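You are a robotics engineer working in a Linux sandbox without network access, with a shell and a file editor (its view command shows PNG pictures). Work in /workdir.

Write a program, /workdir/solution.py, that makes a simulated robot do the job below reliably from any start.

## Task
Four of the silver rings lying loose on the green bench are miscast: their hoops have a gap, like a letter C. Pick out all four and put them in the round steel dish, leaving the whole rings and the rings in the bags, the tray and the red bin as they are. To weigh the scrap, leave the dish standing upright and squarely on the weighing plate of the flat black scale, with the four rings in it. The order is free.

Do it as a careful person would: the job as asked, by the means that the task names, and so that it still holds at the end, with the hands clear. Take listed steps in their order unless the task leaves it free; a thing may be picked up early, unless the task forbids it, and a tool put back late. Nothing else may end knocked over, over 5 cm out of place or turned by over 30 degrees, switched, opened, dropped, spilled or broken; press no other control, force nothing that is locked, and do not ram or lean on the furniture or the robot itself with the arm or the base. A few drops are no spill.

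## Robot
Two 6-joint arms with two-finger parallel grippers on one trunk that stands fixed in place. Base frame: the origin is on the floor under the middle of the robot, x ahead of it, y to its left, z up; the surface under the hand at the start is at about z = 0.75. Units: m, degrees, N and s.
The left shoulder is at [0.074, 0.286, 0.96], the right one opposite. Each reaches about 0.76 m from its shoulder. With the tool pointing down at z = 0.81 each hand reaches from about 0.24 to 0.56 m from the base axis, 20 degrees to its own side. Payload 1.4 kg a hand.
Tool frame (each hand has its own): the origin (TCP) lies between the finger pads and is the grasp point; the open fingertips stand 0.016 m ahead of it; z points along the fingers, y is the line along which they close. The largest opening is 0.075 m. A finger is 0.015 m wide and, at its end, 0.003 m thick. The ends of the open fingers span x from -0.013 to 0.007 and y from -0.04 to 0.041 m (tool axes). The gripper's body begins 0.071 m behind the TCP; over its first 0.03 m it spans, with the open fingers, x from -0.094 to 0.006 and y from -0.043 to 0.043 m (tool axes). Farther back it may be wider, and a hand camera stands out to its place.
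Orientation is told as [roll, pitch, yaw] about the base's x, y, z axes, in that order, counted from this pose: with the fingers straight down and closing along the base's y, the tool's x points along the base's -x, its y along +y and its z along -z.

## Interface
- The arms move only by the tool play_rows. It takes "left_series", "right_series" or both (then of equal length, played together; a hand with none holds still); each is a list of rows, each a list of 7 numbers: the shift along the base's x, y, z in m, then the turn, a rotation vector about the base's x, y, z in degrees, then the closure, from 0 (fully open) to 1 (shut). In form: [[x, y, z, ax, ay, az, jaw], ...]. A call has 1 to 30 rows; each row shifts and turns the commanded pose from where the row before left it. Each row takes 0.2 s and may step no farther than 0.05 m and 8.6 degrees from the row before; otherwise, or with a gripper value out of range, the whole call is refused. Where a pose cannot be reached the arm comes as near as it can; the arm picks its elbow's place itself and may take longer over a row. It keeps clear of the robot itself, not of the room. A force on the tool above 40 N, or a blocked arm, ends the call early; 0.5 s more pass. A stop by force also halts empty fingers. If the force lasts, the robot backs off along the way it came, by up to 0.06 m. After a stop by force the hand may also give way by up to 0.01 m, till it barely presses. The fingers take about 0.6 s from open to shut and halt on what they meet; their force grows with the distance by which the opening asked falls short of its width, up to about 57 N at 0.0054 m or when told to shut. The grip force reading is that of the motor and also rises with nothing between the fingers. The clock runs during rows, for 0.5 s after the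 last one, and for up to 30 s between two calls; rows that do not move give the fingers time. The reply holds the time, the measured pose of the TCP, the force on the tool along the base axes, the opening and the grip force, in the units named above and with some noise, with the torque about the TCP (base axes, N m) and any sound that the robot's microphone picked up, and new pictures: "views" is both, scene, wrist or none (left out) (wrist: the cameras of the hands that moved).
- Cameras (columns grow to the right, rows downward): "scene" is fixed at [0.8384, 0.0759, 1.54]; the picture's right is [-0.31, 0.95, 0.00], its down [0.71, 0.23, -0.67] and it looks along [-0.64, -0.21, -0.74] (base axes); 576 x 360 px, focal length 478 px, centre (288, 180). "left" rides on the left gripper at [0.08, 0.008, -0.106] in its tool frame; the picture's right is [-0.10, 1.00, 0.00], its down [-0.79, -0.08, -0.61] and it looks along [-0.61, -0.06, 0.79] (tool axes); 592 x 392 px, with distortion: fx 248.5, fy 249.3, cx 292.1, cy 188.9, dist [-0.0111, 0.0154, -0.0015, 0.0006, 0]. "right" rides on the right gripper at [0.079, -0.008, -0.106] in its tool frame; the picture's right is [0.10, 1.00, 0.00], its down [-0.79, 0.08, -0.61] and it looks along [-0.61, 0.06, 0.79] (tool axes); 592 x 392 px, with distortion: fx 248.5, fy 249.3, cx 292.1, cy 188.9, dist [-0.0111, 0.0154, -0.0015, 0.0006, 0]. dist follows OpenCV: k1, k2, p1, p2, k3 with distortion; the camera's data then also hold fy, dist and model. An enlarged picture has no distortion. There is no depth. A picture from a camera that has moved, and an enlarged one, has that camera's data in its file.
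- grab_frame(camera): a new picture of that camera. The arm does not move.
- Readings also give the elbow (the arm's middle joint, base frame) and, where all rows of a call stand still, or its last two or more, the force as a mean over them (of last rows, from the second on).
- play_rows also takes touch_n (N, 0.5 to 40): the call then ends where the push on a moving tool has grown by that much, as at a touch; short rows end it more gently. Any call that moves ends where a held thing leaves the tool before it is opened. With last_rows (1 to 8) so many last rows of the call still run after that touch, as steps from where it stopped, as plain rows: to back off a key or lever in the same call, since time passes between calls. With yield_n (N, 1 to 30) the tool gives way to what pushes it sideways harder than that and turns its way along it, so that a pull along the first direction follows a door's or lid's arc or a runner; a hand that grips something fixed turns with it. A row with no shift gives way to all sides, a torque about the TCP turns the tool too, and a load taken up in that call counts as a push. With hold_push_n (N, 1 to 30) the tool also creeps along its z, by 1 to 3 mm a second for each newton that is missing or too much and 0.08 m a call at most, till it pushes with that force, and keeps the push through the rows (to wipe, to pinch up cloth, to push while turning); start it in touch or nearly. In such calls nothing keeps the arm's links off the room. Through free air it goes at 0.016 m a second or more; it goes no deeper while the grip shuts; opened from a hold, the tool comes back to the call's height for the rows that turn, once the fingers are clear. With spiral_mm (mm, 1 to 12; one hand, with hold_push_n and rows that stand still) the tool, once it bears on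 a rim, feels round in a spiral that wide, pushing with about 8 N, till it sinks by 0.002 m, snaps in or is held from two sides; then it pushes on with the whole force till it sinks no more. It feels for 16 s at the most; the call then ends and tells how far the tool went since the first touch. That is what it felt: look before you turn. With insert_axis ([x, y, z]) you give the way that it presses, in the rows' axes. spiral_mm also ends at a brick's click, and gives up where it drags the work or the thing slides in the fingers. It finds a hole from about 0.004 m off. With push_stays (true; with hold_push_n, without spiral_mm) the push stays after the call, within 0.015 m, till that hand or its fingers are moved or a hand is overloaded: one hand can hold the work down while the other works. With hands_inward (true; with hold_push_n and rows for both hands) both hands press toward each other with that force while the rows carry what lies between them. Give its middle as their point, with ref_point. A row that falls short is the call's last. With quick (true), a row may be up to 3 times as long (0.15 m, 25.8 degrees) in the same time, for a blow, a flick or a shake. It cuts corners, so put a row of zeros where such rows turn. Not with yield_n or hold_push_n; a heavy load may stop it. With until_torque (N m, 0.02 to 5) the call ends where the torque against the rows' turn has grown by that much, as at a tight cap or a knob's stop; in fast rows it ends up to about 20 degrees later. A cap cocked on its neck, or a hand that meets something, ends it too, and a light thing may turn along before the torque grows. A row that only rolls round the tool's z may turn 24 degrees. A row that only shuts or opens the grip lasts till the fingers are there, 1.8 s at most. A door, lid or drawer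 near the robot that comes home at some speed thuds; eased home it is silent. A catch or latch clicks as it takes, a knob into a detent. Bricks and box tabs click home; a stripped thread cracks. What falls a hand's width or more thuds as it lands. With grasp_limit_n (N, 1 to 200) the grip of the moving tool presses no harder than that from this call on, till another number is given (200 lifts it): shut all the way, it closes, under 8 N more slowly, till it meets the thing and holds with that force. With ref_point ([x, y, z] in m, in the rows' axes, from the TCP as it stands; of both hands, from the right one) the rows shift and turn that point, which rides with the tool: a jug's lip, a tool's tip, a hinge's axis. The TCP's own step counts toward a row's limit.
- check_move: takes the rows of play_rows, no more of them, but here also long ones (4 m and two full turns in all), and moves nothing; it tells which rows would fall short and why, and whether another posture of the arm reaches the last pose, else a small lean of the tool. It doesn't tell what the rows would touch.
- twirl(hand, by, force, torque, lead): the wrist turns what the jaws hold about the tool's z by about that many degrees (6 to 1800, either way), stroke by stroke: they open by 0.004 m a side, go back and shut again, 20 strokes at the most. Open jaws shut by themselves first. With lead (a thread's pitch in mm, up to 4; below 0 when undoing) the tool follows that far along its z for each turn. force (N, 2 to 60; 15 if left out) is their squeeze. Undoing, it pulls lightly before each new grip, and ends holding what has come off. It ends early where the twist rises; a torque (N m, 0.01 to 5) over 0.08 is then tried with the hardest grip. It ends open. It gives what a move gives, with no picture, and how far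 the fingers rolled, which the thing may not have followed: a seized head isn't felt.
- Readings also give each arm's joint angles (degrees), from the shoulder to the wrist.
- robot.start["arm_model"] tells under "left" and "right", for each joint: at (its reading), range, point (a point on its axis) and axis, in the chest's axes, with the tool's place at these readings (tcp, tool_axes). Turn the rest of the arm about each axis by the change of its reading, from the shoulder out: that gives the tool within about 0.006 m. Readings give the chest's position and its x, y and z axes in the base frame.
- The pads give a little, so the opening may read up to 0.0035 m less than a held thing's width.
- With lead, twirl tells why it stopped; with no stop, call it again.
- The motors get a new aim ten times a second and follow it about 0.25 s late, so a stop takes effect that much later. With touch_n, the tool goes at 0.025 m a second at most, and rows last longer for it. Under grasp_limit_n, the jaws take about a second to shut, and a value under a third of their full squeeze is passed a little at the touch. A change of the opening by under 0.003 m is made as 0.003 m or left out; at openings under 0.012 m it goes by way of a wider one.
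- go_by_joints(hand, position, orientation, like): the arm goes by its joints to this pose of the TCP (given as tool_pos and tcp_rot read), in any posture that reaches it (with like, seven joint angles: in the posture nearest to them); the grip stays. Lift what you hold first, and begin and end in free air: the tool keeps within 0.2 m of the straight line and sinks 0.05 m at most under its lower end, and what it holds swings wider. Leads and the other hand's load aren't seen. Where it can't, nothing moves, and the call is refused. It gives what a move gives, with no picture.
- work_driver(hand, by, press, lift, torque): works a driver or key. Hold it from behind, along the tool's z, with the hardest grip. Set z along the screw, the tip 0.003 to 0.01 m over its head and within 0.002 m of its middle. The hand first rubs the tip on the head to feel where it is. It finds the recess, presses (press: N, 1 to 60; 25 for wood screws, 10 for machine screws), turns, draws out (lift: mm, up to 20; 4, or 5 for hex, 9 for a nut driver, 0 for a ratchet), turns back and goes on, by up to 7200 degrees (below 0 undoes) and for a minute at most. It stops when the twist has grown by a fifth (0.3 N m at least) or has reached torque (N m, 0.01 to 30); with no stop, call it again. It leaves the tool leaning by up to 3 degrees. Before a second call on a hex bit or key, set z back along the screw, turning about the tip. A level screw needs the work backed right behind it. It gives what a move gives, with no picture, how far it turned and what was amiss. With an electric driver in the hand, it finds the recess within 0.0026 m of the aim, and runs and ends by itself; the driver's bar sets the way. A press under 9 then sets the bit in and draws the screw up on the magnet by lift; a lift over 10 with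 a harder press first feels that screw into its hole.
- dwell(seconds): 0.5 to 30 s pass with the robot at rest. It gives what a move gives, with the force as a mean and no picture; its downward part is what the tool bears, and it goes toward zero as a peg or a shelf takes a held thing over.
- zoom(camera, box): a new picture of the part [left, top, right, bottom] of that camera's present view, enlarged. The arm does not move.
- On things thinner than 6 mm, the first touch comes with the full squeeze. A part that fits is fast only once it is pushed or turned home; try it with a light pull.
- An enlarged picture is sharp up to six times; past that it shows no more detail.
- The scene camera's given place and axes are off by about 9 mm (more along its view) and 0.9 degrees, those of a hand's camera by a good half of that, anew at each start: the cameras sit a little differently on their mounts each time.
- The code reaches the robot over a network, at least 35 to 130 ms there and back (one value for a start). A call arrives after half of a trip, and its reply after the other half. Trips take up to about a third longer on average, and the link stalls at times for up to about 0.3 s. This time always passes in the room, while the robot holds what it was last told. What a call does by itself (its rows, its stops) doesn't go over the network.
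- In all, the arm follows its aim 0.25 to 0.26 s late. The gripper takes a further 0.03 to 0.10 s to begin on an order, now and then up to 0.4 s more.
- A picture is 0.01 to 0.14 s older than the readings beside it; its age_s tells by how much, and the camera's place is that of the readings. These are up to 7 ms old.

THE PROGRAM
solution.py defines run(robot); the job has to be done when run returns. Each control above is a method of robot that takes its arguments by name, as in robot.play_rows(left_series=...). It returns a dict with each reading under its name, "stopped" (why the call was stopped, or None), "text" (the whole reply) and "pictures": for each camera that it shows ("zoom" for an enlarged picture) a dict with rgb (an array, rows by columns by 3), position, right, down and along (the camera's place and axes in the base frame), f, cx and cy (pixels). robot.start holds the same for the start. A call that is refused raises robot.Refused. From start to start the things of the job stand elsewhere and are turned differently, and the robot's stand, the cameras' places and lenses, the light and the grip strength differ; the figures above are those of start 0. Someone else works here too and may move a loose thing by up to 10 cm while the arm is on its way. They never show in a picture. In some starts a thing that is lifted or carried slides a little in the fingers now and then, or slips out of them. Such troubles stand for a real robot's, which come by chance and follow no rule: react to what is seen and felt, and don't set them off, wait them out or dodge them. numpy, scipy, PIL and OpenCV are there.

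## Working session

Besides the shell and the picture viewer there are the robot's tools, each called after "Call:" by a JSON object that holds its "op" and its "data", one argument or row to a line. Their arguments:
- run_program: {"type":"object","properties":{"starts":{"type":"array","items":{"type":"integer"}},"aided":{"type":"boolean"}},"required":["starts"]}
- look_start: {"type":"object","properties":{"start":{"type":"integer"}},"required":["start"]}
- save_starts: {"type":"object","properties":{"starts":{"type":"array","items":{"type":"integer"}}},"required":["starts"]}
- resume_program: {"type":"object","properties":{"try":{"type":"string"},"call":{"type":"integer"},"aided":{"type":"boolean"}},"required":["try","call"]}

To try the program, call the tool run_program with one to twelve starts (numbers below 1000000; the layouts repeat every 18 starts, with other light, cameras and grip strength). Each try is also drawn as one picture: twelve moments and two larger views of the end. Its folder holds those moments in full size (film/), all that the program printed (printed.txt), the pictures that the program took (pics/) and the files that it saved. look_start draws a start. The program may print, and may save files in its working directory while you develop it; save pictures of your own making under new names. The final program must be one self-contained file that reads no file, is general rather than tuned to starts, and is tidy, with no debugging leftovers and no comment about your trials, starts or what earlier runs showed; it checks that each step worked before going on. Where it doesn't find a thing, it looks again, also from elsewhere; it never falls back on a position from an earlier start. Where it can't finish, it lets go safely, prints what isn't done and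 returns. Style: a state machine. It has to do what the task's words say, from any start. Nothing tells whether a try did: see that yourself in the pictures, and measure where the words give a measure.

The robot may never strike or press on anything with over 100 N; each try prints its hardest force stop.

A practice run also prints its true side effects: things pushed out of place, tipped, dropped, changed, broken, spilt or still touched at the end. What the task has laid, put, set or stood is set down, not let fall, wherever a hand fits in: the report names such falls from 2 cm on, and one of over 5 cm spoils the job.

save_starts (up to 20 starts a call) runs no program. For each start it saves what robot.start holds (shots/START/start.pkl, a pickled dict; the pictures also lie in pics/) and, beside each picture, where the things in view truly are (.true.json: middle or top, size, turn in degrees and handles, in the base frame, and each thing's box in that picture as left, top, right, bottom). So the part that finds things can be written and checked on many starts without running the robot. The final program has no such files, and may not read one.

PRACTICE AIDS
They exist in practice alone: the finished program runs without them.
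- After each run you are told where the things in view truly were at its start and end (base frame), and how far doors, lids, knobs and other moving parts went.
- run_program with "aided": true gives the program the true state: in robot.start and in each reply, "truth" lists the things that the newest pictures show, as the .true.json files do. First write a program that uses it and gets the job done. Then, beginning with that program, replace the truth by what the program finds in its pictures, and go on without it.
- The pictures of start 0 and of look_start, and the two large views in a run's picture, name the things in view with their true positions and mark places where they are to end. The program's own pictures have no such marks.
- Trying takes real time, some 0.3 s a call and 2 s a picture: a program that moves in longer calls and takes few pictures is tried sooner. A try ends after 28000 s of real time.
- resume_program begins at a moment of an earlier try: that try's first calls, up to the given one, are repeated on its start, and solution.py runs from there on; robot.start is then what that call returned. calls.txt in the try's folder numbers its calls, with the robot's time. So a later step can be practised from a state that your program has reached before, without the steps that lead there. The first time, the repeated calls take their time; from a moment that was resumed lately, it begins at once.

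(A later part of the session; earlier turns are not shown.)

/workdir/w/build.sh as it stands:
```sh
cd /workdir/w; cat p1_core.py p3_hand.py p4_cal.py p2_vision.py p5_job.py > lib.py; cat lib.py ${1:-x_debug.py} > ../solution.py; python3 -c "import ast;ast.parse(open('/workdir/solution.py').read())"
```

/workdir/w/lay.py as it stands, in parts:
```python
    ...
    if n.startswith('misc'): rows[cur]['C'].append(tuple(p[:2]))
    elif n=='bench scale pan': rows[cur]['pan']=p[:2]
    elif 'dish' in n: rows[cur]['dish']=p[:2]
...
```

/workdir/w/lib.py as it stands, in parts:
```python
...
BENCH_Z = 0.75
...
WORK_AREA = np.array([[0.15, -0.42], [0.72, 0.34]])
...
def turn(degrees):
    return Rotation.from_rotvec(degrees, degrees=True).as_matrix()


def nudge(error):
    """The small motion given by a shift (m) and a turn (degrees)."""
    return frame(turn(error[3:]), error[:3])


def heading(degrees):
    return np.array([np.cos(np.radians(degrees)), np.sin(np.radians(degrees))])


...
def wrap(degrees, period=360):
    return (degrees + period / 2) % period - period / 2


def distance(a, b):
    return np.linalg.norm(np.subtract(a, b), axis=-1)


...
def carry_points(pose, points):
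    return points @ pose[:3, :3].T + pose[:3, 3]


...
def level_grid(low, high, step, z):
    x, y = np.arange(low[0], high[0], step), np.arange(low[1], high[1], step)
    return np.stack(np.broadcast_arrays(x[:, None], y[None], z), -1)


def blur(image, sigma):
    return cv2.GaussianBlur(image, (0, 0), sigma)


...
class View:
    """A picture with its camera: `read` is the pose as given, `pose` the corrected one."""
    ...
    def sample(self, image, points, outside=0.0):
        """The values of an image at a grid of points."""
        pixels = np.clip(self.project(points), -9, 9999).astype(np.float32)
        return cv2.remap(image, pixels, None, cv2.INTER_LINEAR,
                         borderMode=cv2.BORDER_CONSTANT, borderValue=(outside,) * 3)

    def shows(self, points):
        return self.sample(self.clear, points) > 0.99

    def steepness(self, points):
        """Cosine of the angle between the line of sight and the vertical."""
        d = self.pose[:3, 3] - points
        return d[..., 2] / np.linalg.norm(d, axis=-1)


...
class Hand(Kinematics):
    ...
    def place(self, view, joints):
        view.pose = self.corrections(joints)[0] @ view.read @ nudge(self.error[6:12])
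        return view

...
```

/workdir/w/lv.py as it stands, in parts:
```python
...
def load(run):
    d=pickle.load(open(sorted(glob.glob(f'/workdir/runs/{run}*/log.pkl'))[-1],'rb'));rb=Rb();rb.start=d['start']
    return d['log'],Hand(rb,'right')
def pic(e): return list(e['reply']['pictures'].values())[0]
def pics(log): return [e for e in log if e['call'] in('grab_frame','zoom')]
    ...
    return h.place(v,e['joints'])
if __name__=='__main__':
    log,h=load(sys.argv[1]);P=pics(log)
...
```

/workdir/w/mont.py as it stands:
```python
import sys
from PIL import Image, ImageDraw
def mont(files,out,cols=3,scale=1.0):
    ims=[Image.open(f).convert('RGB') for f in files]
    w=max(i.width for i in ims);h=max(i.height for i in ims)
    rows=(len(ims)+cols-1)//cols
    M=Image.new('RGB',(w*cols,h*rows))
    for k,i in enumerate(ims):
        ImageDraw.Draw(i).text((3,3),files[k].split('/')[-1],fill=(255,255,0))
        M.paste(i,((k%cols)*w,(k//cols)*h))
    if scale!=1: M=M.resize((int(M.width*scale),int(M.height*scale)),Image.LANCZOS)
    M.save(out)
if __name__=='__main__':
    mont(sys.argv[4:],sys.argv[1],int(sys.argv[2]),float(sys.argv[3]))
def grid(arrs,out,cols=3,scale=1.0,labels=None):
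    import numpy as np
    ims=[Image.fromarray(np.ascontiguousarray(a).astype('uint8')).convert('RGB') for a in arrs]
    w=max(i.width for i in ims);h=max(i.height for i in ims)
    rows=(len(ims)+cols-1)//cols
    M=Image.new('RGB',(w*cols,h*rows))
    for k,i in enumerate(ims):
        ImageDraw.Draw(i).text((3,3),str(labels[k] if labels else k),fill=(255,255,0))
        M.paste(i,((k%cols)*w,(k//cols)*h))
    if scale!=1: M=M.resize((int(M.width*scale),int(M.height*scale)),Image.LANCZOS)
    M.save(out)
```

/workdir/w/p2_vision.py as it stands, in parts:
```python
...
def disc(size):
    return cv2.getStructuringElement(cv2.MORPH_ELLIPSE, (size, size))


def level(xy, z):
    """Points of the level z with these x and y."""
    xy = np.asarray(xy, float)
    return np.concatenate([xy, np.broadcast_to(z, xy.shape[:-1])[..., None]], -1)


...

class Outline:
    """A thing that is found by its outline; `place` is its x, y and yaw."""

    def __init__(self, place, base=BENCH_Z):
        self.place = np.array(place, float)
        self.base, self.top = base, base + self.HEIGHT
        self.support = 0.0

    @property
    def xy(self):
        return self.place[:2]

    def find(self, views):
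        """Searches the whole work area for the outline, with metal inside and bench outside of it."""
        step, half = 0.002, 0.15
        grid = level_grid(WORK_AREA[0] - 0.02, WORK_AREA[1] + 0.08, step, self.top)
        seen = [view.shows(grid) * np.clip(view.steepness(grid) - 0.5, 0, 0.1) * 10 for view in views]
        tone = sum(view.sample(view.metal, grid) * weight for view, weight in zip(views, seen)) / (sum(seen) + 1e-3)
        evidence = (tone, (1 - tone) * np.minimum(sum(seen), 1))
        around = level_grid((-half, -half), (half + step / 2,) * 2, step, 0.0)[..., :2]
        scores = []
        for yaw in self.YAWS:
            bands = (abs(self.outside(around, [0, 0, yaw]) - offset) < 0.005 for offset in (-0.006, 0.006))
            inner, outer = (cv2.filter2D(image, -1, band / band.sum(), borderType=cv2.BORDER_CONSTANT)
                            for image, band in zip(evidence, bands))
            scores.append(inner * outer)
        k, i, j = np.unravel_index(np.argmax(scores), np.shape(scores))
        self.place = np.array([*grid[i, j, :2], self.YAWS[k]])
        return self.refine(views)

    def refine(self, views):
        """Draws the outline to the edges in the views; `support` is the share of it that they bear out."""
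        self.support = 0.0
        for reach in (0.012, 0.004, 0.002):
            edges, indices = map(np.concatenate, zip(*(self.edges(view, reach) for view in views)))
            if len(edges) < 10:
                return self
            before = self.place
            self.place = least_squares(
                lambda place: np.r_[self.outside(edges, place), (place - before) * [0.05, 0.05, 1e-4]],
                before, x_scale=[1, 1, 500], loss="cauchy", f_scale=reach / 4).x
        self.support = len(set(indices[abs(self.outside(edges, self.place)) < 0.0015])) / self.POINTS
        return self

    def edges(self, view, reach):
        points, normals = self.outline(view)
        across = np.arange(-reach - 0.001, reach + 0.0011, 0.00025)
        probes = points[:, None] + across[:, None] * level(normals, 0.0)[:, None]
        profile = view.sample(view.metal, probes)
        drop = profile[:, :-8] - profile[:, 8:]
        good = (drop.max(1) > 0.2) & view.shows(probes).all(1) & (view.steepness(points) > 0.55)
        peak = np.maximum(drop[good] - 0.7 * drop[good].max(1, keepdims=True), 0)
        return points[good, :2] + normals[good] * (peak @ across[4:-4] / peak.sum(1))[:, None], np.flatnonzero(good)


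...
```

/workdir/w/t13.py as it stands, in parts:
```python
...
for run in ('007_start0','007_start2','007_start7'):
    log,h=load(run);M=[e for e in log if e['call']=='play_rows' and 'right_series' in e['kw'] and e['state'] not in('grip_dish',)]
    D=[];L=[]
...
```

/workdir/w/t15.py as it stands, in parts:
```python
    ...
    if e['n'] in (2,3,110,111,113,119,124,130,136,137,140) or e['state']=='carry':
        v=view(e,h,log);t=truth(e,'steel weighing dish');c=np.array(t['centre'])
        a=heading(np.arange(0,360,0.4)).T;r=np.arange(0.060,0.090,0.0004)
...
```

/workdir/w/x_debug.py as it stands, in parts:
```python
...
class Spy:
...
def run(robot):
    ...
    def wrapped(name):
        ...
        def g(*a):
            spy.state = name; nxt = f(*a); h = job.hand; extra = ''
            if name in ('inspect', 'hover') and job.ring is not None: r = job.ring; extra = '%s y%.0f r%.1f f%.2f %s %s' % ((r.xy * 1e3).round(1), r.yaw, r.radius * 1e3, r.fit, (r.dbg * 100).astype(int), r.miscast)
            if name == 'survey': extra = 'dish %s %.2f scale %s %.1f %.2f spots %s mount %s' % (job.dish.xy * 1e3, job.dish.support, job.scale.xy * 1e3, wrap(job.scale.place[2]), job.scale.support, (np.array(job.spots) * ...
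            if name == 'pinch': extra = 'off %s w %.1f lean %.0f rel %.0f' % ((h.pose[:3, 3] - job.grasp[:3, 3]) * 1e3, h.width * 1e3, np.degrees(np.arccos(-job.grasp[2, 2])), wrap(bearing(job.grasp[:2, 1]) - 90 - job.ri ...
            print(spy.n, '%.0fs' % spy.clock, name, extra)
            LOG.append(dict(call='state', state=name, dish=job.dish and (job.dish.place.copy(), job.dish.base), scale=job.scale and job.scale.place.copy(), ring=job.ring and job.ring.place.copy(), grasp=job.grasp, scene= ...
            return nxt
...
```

View /workdir/w/a.png

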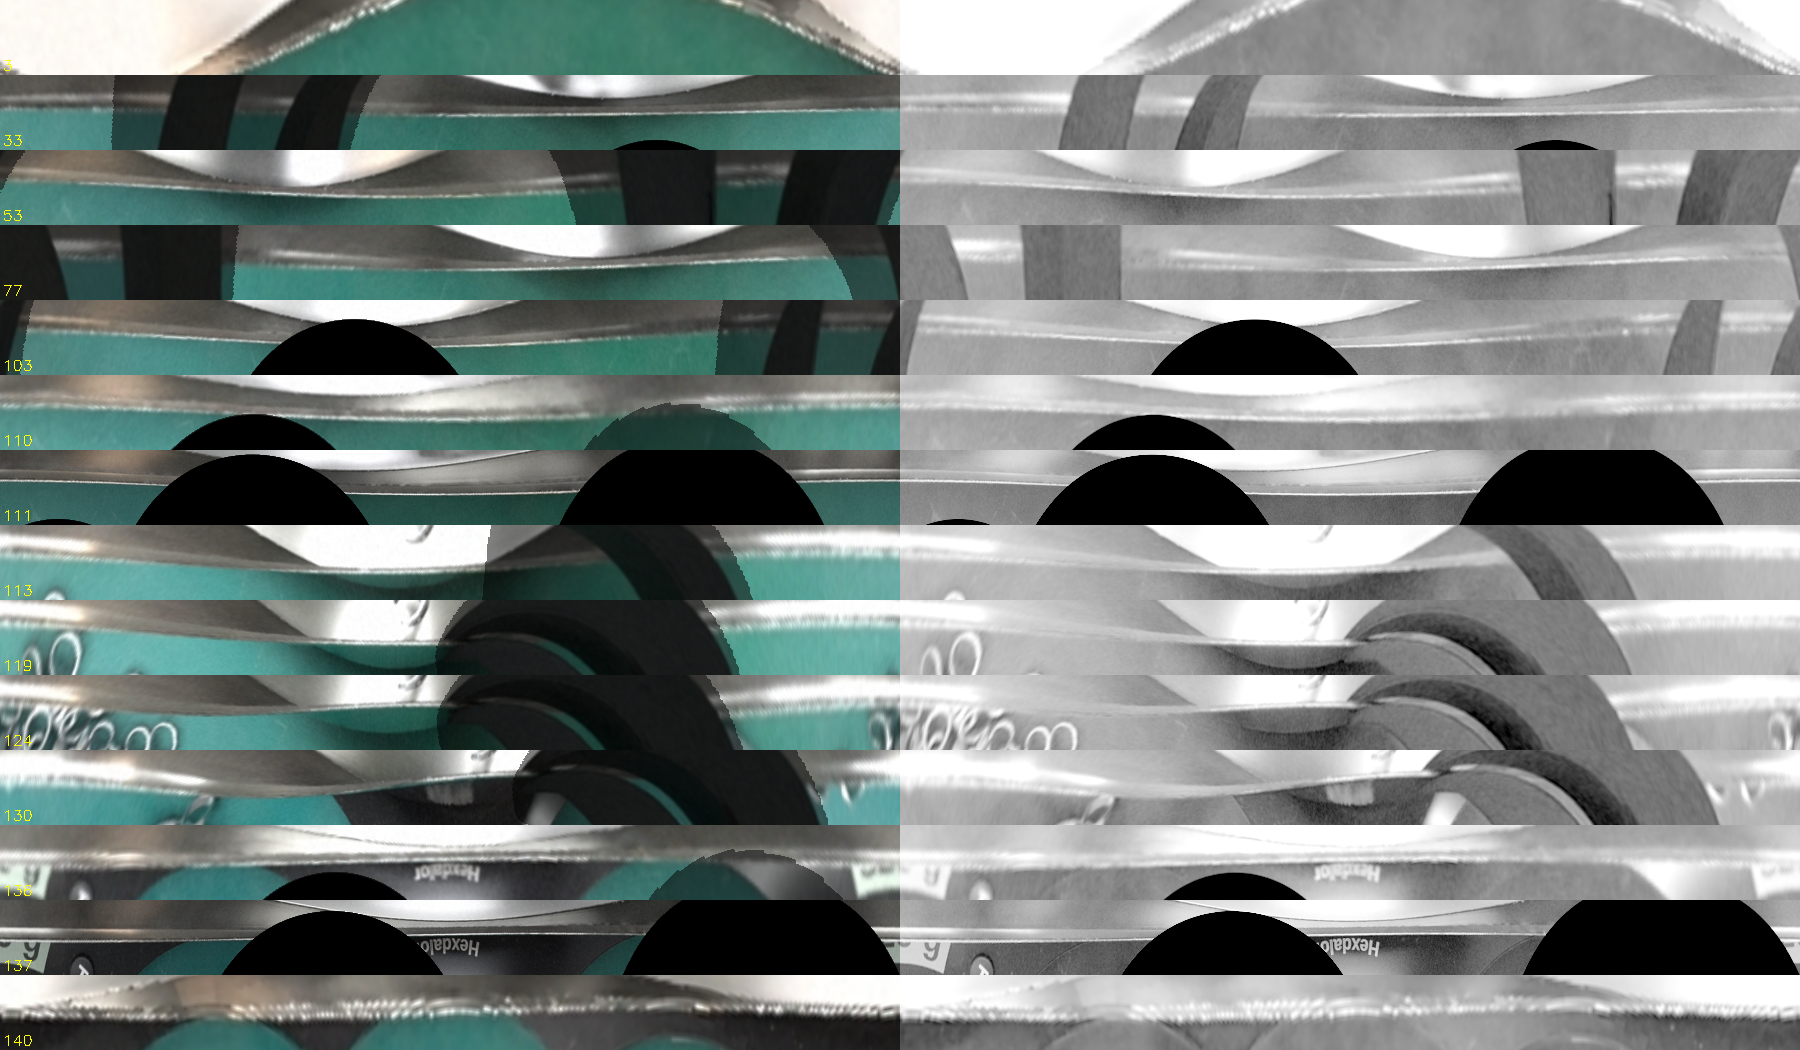

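```bash
cd /workdir/w && df -h /workdir | tail -1 && cp -r /workdir/w /workdir/w_draft1 && python3 - <<'E'
s=open('p2_vision.py').read()
i=s.index('class Outline:')
new='''class Outline:
    """A thing that is found by the outline of its top. `place` holds the top's middle
    and a rotation vector; `support` is the share of the outline that the last views bore out."""

    def __init__(self):
        self.place = np.array([0, 0, BENCH_Z + self.HEIGHT, 0, 0, 0])
        self.support = 0.0

    @property
    def xy(self):
        return self.place[:2].copy()

    @property
    def pose(self):
        return nudge(self.place)

    def own(self, points):
        return carry_points(np.linalg.inv(self.pose), points)

    def find(self, views):
        """Searches the whole work area for edges that run along the outline."""
        step, half = 0.002, 0.12
        depth = self.outside(level_grid((-half, -half), (half + step / 2,) * 2, step, 0.0)[..., :2])
        stencil = np.stack(np.gradient(np.tanh(depth / 0.003)), -1)
        stencil /= np.linalg.norm(stencil, axis=-1).sum()
        found = []
        for base in self.BASES:
            grid = level_grid(WORK_AREA[0] - 0.02, WORK_AREA[1] + 0.08, step, base + self.HEIGHT)
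            slopes, weights = 0.0, 0.5
            for view in views:
                slope = -np.stack(np.gradient(blur(view.sample(self.tone(view), grid), 1.2)), -1)
                weight = (view.shows(grid) * np.clip(10 * view.steepness(grid) - 5, 0, 1))[..., None]
                slopes = slopes + weight * slope / (np.linalg.norm(slope, axis=-1, keepdims=True) + 0.04)
                weights = weights + weight
            for yaw in self.YAWS:
                spin = cv2.getRotationMatrix2D((half / step,) * 2, yaw, 1)
                turned = cv2.warpAffine(stencil, spin, depth.shape) @ turn([0, 0, yaw])[:2, :2].T
                score = sum(cv2.filter2D((slopes / weights)[..., k], -1, turned[..., k]) for k in (0, 1))
                found.append((score.max(), *grid.reshape(-1, 3)[score.argmax()], 0, 0, yaw))
                self.dbg = score if score.max() >= max(found)[0] else self.dbg
        self.place = np.array(max(found)[1:])
        return self.refine(views)

    def refine(self, views, free=None):
        """Draws the outline to the edges in the views, changing the entries `free` of its place."""
        free, self.support = free or self.FREE, 0.0
        unit = np.repeat([0.001, 1.0], 3)[free]
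        for reach in (0.012, 0.006, 0.003, 0.002):
            eyes, edges, indices = map(np.concatenate, zip(*(self.edges(view, reach) for view in views)))
            if len(edges) < 10:
                return self
            before, heights = self.place.copy(), self.own(edges)[:, 2]

            def misses(change):
                self.place[free] = before[free] + change * unit
                eye, edge = self.own(eyes), self.own(edges)
                return 1000 * self.outside((eye + (edge - eye) * ((heights - eye[:, 2]) / (edge - eye)[:, 2])[:, None])[:, :2])

            left = misses(least_squares(lambda change: np.r_[misses(change), 0.1 * change], np.zeros(len(free)),
                                        loss="cauchy", f_scale=200 * reach).x)
        self.support = len(set(indices[abs(left) < 1.2])) / self.POINTS
        return self

    def edges(self, view, reach):
        """Where the tone drops across the outline: the camera's place, the spots and their numbers."""
        points, normals = self.outline(self.own(view.pose[:3, 3]))
        across = np.arange(-reach - 0.001, reach + 0.0011, 0.00025)
        probes = carry_points(self.pose, points[:, None] + across[:, None] * level(normals, 0.0)[:, None])
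        profile = view.sample(self.tone(view), probes)
        drop = np.minimum(profile[:, :-8] - profile[:, 8:], 1)
        good = np.flatnonzero((drop.max(1) > 0.2) & (view.shows(probes) & (view.steepness(probes) > 0.5)).all(1))
        steps = np.arange(drop.shape[1])
        best = (drop[good] * (1 - 0.5 * (across[4:-4] / reach) ** 2)).argmax(1)
        peak = np.maximum(drop[good] - 0.7 * drop[good, best, None], 0) * (abs(steps - best[:, None]) < 8) + 1e-9
        spots = np.einsum("ij,ijk->ik", peak / peak.sum(1, keepdims=True), probes[good, 4:-4])
        return np.tile(view.pose[:3, 3], (len(good), 1)), spots, good


class Scale(Outline):
    """Its x axis points toward the end with the display."""

    HALF, CORNER, HEIGHT, SKIRT = np.array([0.108, 0.0835]), 0.019, 0.018, 0.012
    PAN, DISPLAY = np.array([-0.018, 0, 0]), np.array([0.086, 0, 0])
    POINTS, FREE, BASES, YAWS = 100, [0, 1, 5], [BENCH_Z - 0.004], range(0, 180, 4)

    @property
    def pan(self):
        return carry_points(self.pose, self.PAN)

    def tone(self, view):
        return view.metal

    def find(self, views):
        def glow(side):
            patch = carry_points(self.pose, level_grid((-0.01, -0.02), (0.01, 0.02), 0.002, 0.0) + side * self.DISPLAY)
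            values = np.concatenate([view.sample(view.light, patch)[view.shows(patch)] for view in views])
            return np.median(values) if values.size else 100.0

        super().find(views)
        self.place[2] = BENCH_Z + self.HEIGHT
        self.refine(views)
        self.place[5] += 180 * (glow(-1) > glow(1))
        return self

    def outline(self, eye):
        along = np.linspace(-1, 1, self.POINTS // 4)[:, None]
        sides = np.array([[1, 0], [0, 1], [-1, 0], [0, -1]])
        xy = np.concatenate([side * self.HALF + along * side[::-1] * (self.HALF - self.CORNER) for side in sides])
        normals = np.repeat(sides, len(along), 0)
        return level(xy, -self.SKIRT * (np.sum((eye[:2] - xy) * normals, 1) > 0)), normals

    def outside(self, xy):
        return np.max(abs(xy) - self.HALF, -1)


class Dish(Outline):
    RIM, FLOOR, HEIGHT, DEPTH, FLARE = 0.0755, 0.064, 0.042, 0.028, 17.0
    POINTS, FREE, BASES, YAWS = 90, [0, 1, 2, 3, 4], BENCH_Z + np.linspace(0, Scale.HEIGHT, 3), [0]

    def tone(self, view):
        return view.metal + 0.6 * np.log(blur(view.rgb[..., 0], 0.6) + 8)

    def outline(self, eye):
        normals = heading(np.arange(self.POINTS) * 360 / self.POINTS).T
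        return level(self.RIM * normals, 0.0), normals

    def outside(self, xy):
        return np.linalg.norm(xy, axis=-1) - self.RIM
'''
open('p2_vision.py','w').write(s[:i]+new)
E
sh build.sh; cat > t16.py <<'E'
from lv import *
import time
def truth(log,e,name):
    for x in log[:log.index(e)+1][::-1]:
        for t in x.get('reply',{}).get('truth',None) or []:
            if t['name']==name: return t
def second(sc):
    s=sc.copy();i,j=np.unravel_index(s.argmax(),s.shape);m=s.max();s[max(i-12,0):i+12,max(j-12,0):j+12]=0;return '%.2f/%.2f'%(m,s.max())
if __name__=='__main__':
  for run in sys.argv[1:]:
    log,h=load(run);P=pics(log);print(run)
    sp=[x for x in log if x['call']=='state' and x['state']=='survey'][0]['scene']
    sc=View(pic(P[0]));sc.pose=sp
    V=[view(e,h,log) for e in P if e['state']=='survey'][:6]
    td=np.array(truth(log,P[6],'steel weighing dish')['centre'])+[0,0,.021];ts=np.array(truth(log,P[6],'bench scale pan')['top'])
    for nm,vs in (('all',V+[sc]),('scene',[sc])):
        t=time.time();d=Dish().find(vs);s=Scale().find(vs)
        print(' ',nm,'dish',(d.place[:3]-td)*1e3,d.place[3:5],'%.2f'%d.support,second(d.dbg),'scale',(s.pan-ts)*1e3,'%.1f'%wrap(s.place[5]),'%.2f'%s.support,second(s.dbg),'%.1fs'%(time.time()-t))
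    for e in P:
        if e['state'] in('carry','size_up','grip_dish'):
            v=view(e,h,log);t=truth(log,e,'steel weighing dish');td=np.array(t['centre'])+[0,0,.021]
            d=Dish();d.place[:3]=td+[.004,-.004,0];d.refine([v]);f=Dish();f.place[:3]=td+[.004,-.004,0];f.refine([v],[0,1]);g=Dish().find([v])
            s=Scale();s.place[:2]=ts[:2]+[.018+.003,.003];s.refine([v])
            print('  ',e['n'],e['call'][:4],'free',(d.place[:3]-td)*1e3,d.place[3:5],t['tilt'],'%.2f'%d.support,'flat',(f.xy-td[:2])*1e3,'%.2f'%f.support,'find',(g.place[:3]-td)*1e3,second(g.dbg),'scale',(s.pan-ts)[:2]*1e3,'%.1f %.2f'%(s.place[5],s.support))
E
python3 t16.py 007_start2 007_start0 007_start7
```

```text
/dev/vda        252G  1.8G   80G   3% /
007_start2
  all dish [-3.5  2.7 -0.2] [-0.9  1.2] 1.00 0.64/0.22 scale [-1.2  2.2  0. ] -0.6 0.93 0.59/0.32 3.8s
  scene dish [-1.2  4.   7. ] [-0.5  0.4] 1.00 0.55/0.21 scale [-1.4  3.   0. ] -0.6 0.95 0.47/0.26 2.6s
   33 grab free [-1.2 -0.4  0.2] [ 0.  -0.1] 0 0.72 flat [-1.1 -0.4] 0.72 find [-1.2 -0.4  0.1] 0.38/0.15 scale [3. 3.] 0.0 0.00
   53 grab free [-3.6  1.7  0.9] [-0.1 -0.3] 0 0.63 flat [-3.6  1.6] 0.63 find [-3.6  1.7  0.9] 0.34/0.12 scale [3. 3.] 0.0 0.00
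   77 grab free [-2.8 -0.8  0.9] [0.2 0. ] 0 0.67 flat [-3.  -0.6] 0.68 find [-2.8 -0.8  0.9] 0.36/0.14 scale [3. 3.] 0.0 0.00
   103 grab free [-3.5  0.9  0.4] [ 0.6 -0.1] 0 0.58 flat [-3.3  1.2] 0.58 find [-3.5  0.9  0.4] 0.31/0.11 scale [3. 3.] 0.0 0.00
   108 grab free [ 4. -4.  0.] [0. 0.] 0 0.00 flat [ 4. -4.] 0.00 find [-67.9 294.6  30.9] 0.24/0.17 scale [0.  2.8] 0.1 0.43
   110 grab free [-3.3  0.4  1.7] [ 0.1 -0.4] 0 0.76 flat [-3.1  0.4] 0.72 find [-3.3  0.4  1.7] 0.47/0.17 scale [3. 3.] 0.0 0.00
   111 zoom free [-2.7  0.1 -0. ] [-0.2 -0. ] 0 0.53 flat [-2.7  0. ] 0.53 find [-2.7  0.1 -0. ] 0.31/0.21 scale [3. 3.] 0.0 0.00
   113 grab free [-3.5  1.9  0.2] [-0.1 -0.6] 0 0.71 flat [-2.3  1.8] 0.56 find [-3.5  2.   0.2] 0.33/0.11 scale [3. 3.] 0.0 0.00
   119 grab free [-1.5  0.5 -1.5] [ 0.1 -0.2] 1 0.32 flat [-3.   0.3] 0.32 find [-2.4  0.4 -0.4] 0.16/0.09 scale [3. 3.] 0.0 0.00
   124 grab free [0.1 0.6 1.3] [-0.3  2. ] 3 0.34 flat [2.8 0.7] 0.30 find [ 4.5  1.  -4. ] 0.18/0.11 scale [3. 3.] 0.0 0.00
   130 grab free [-1.6  2.   5.1] [-2.6  1.5] 3 0.33 flat [3.2 5.5] 0.29 find [-30.6  -6.  -15.2] 0.21/0.16 scale [1.1 4.6] -0.6 0.26
   132 grab free [-1.4  2.5  3.3] [-1.3  0.9] 2 0.32 flat [1.7 4.7] 0.32 find [-37.   -9.8  -5.6] 0.21/0.15 scale [1.  4.1] -0.7 0.25
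   136 grab free [-0.3  0.5 10.9] [-6. -2.] 0 0.57 flat [1.1 1.1] 0.67 find [-0.2  0.5 10.5] 0.36/0.20 scale [0.3 0.7] -0.4 0.56
   137 zoom free [-1.9  0.1 15.3] [-8.   1.6] 0 0.37 flat [1.4 0.8] 0.48 find [ 1.5  0.5 -0. ] 0.26/0.19 scale [2.9 0.8] 0.4 0.25
   140 grab free [3.6 0.5 7.4] [0.2 1.3] 0 0.92 flat [1.6 1.7] 0.59 find [3.6 0.5 7.5] 0.47/0.20 scale [0.2 1.7] -0.6 0.77
007_start0
  all dish [ 2.   1.7 -1.4] [-0.1  0.1] 1.00 0.65/0.19 scale [ 4.4 -0.2  0. ] -0.7 1.00 0.59/0.32 3.7s
  scene dish [ 2.1  1.8 -1. ] [0.  0.5] 1.00 0.55/0.22 scale [2.3 0.5 0. ] -0.2 0.63 0.35/0.24 2.6s
   37 grab free [ 3.4 -0.9 -0.6] [ 0.1 -0.2] 0 0.71 flat [ 3.3 -0.8] 0.71 find [ 3.4 -0.9 -0.6] 0.37/0.16 scale [3. 3.] 0.0 0.00
   59 grab free [ 3.6 -1.7 -0.1] [0.1 0. ] 0 0.63 flat [ 3.7 -1.7] 0.63 find [ 3.6 -1.7 -0.1] 0.34/0.13 scale [3. 3.] 0.0 0.00
007_start7
  all dish [-8.7  2.7 -0.3] [1.4 0.1] 0.98 0.64/0.24 scale [-5.9  2.2  0. ] -0.0 0.74 0.58/0.30 3.6s
  scene dish [-1.3  3.5  8.1] [0.2 0.3] 0.97 0.55/0.26 scale [-13.6   2.3   0. ] 0.1 0.71 0.49/0.26 2.7s
   34 grab free [-5.  3.  0.] [ 0.3 -0.5] 0 0.66 flat [-5.1  3.2] 0.67 find [-5.  3.  0.] 0.36/0.14 scale [-5.3  7.5] 0.2 0.32
   67 grab free [-5.   3.6  1.4] [1.3 1. ] 0 0.59 flat [-4.9  3.6] 0.54 find [-5.   3.6  1.4] 0.31/0.11 scale [-5.9 11.1] 0.3 0.00
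   89 grab free [-4.3  1.3  1.7] [0.4 0.1] 0 0.57 flat [-3.8  1.1] 0.42 find [-4.3  1.3  1.7] 0.30/0.15 scale [-3.8  7.9] 0.1 0.21
```

```bash
cd /workdir/w && python3 - <<'E'
s=open('p2_vision.py').read()
s=s.replace("POINTS, FREE, BASES, YAWS = 90, [0, 1, 2, 3, 4], BENCH_Z + np.linspace(0, Scale.HEIGHT, 3), [0]","POINTS, FREE, BASES, YAWS = 90, [0, 1], [BENCH_Z, BENCH_Z + Scale.HEIGHT], [0]")
s+='''
    def contents(self, view):
        """Where on its floor a close view shows rings: hoops of fine edges on the smooth steel."""
        step = 0.0005
        own = level_grid((-0.07, -0.07), (0.07, 0.07), step, 0.007 - self.DEPTH)
        tone = np.log(view.sample(view.light, carry_points(self.pose, own)) + 10)
        detail = abs(blur(tone, 0.9) - blur(tone, 2.5))
        eye, floor = self.own(view.pose[:3, 3]), view.shows(carry_points(self.pose, own))
        for z, radius in ((-self.DEPTH, self.FLOOR - 0.0035), (0.0, self.RIM - 0.005)):
            floor &= np.linalg.norm((eye + (own - eye) * (z - eye[2]) / (own[0, 0, 2] - eye[2]))[..., :2], axis=-1) < radius
        edges = cv2.dilate(np.clip((detail * floor - 0.015) / 0.02, 0, 1), disc(7))
        hoop = cv2.circle(np.zeros((45, 45), np.float32), (22, 22), 18, 1, 3)
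        middle = cv2.circle(np.zeros((45, 45), np.float32), (22, 22), 6, 1, -1)
        score = cv2.filter2D(edges, -1, hoop / hoop.sum() - 0.2 * middle / middle.sum())
        self.dbg = [edges, score.copy(), []]
        rings = []
        while score.max() > 0.3:
            rings.append(own.reshape(-1, 3)[score.argmax(), :2])
            self.dbg[2].append(score.max())
            edges[distance(own[..., :2], rings[-1]) < 0.0145] = 0
            score = cv2.filter2D(edges, -1, hoop / hoop.sum() - 0.2 * middle / middle.sum())
        self.dbg[2].append(score.max())
        return rings
'''
open('p2_vision.py','w').write(s)
E
sh build.sh; cat > t17.py <<'E'
from t16 import *
from PIL import Image
log,h=load('007_start2');rows=[]
for e in pics(log):
    if e['n'] in (111,137):
        v=view(e,h,log);t=truth(log,e,'steel weighing dish');d=Dish();d.place[:3]=np.array(t['centre'])+[0,0,.021];d.refine([v])
        r=d.contents(v);print(np.array(r)*1e3,np.array(d.dbg[2])*100)
        own=level_grid((-0.07,-0.07),(0.07,0.07),0.0005,0.007-d.DEPTH);L=v.sample(v.light,carry_points(d.pose,own));tone=np.log(L+10)
        rows.append(np.concatenate([L,np.clip(abs(blur(tone,0.9)-blur(tone,2.5))*4000,0,255),np.clip(d.dbg[1]*255,0,255)],1))
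Image.fromarray(np.concatenate(rows).astype(np.uint8)).resize((1260,840)).save('a.png')
E
python3 t17.py
```

```text
[[ 27.5  -3.5]
 [ -3.   27.5]
 [ -0.5 -28. ]
 [-51.   -1. ]
 [  6.    7. ]
 [ 46.   10.5]
 [-40.    2. ]
 [-18.5  49. ]
 [ 43.5 -21.5]
 [  0.5  69.5]
 [-45.5 -23. ]] [84.  82.6 81.7 73.3 41.9 41.5 40.2 35.7 35.1 33.8 30.6 22.3]
[[ 25.   11. ]
 [-36.5 -12. ]
 [ 16.5 -28.5]
 [-18.   23. ]
 [  4.5  -6.5]
 [ 40.5 -25.5]
 [ 17.   14. ]
 [ 25.5 -42.5]
 [ 42.5   5. ]] [84.5 81.9 78.6 78.  60.  38.9 33.6 30.5 30.2 24.8]
```

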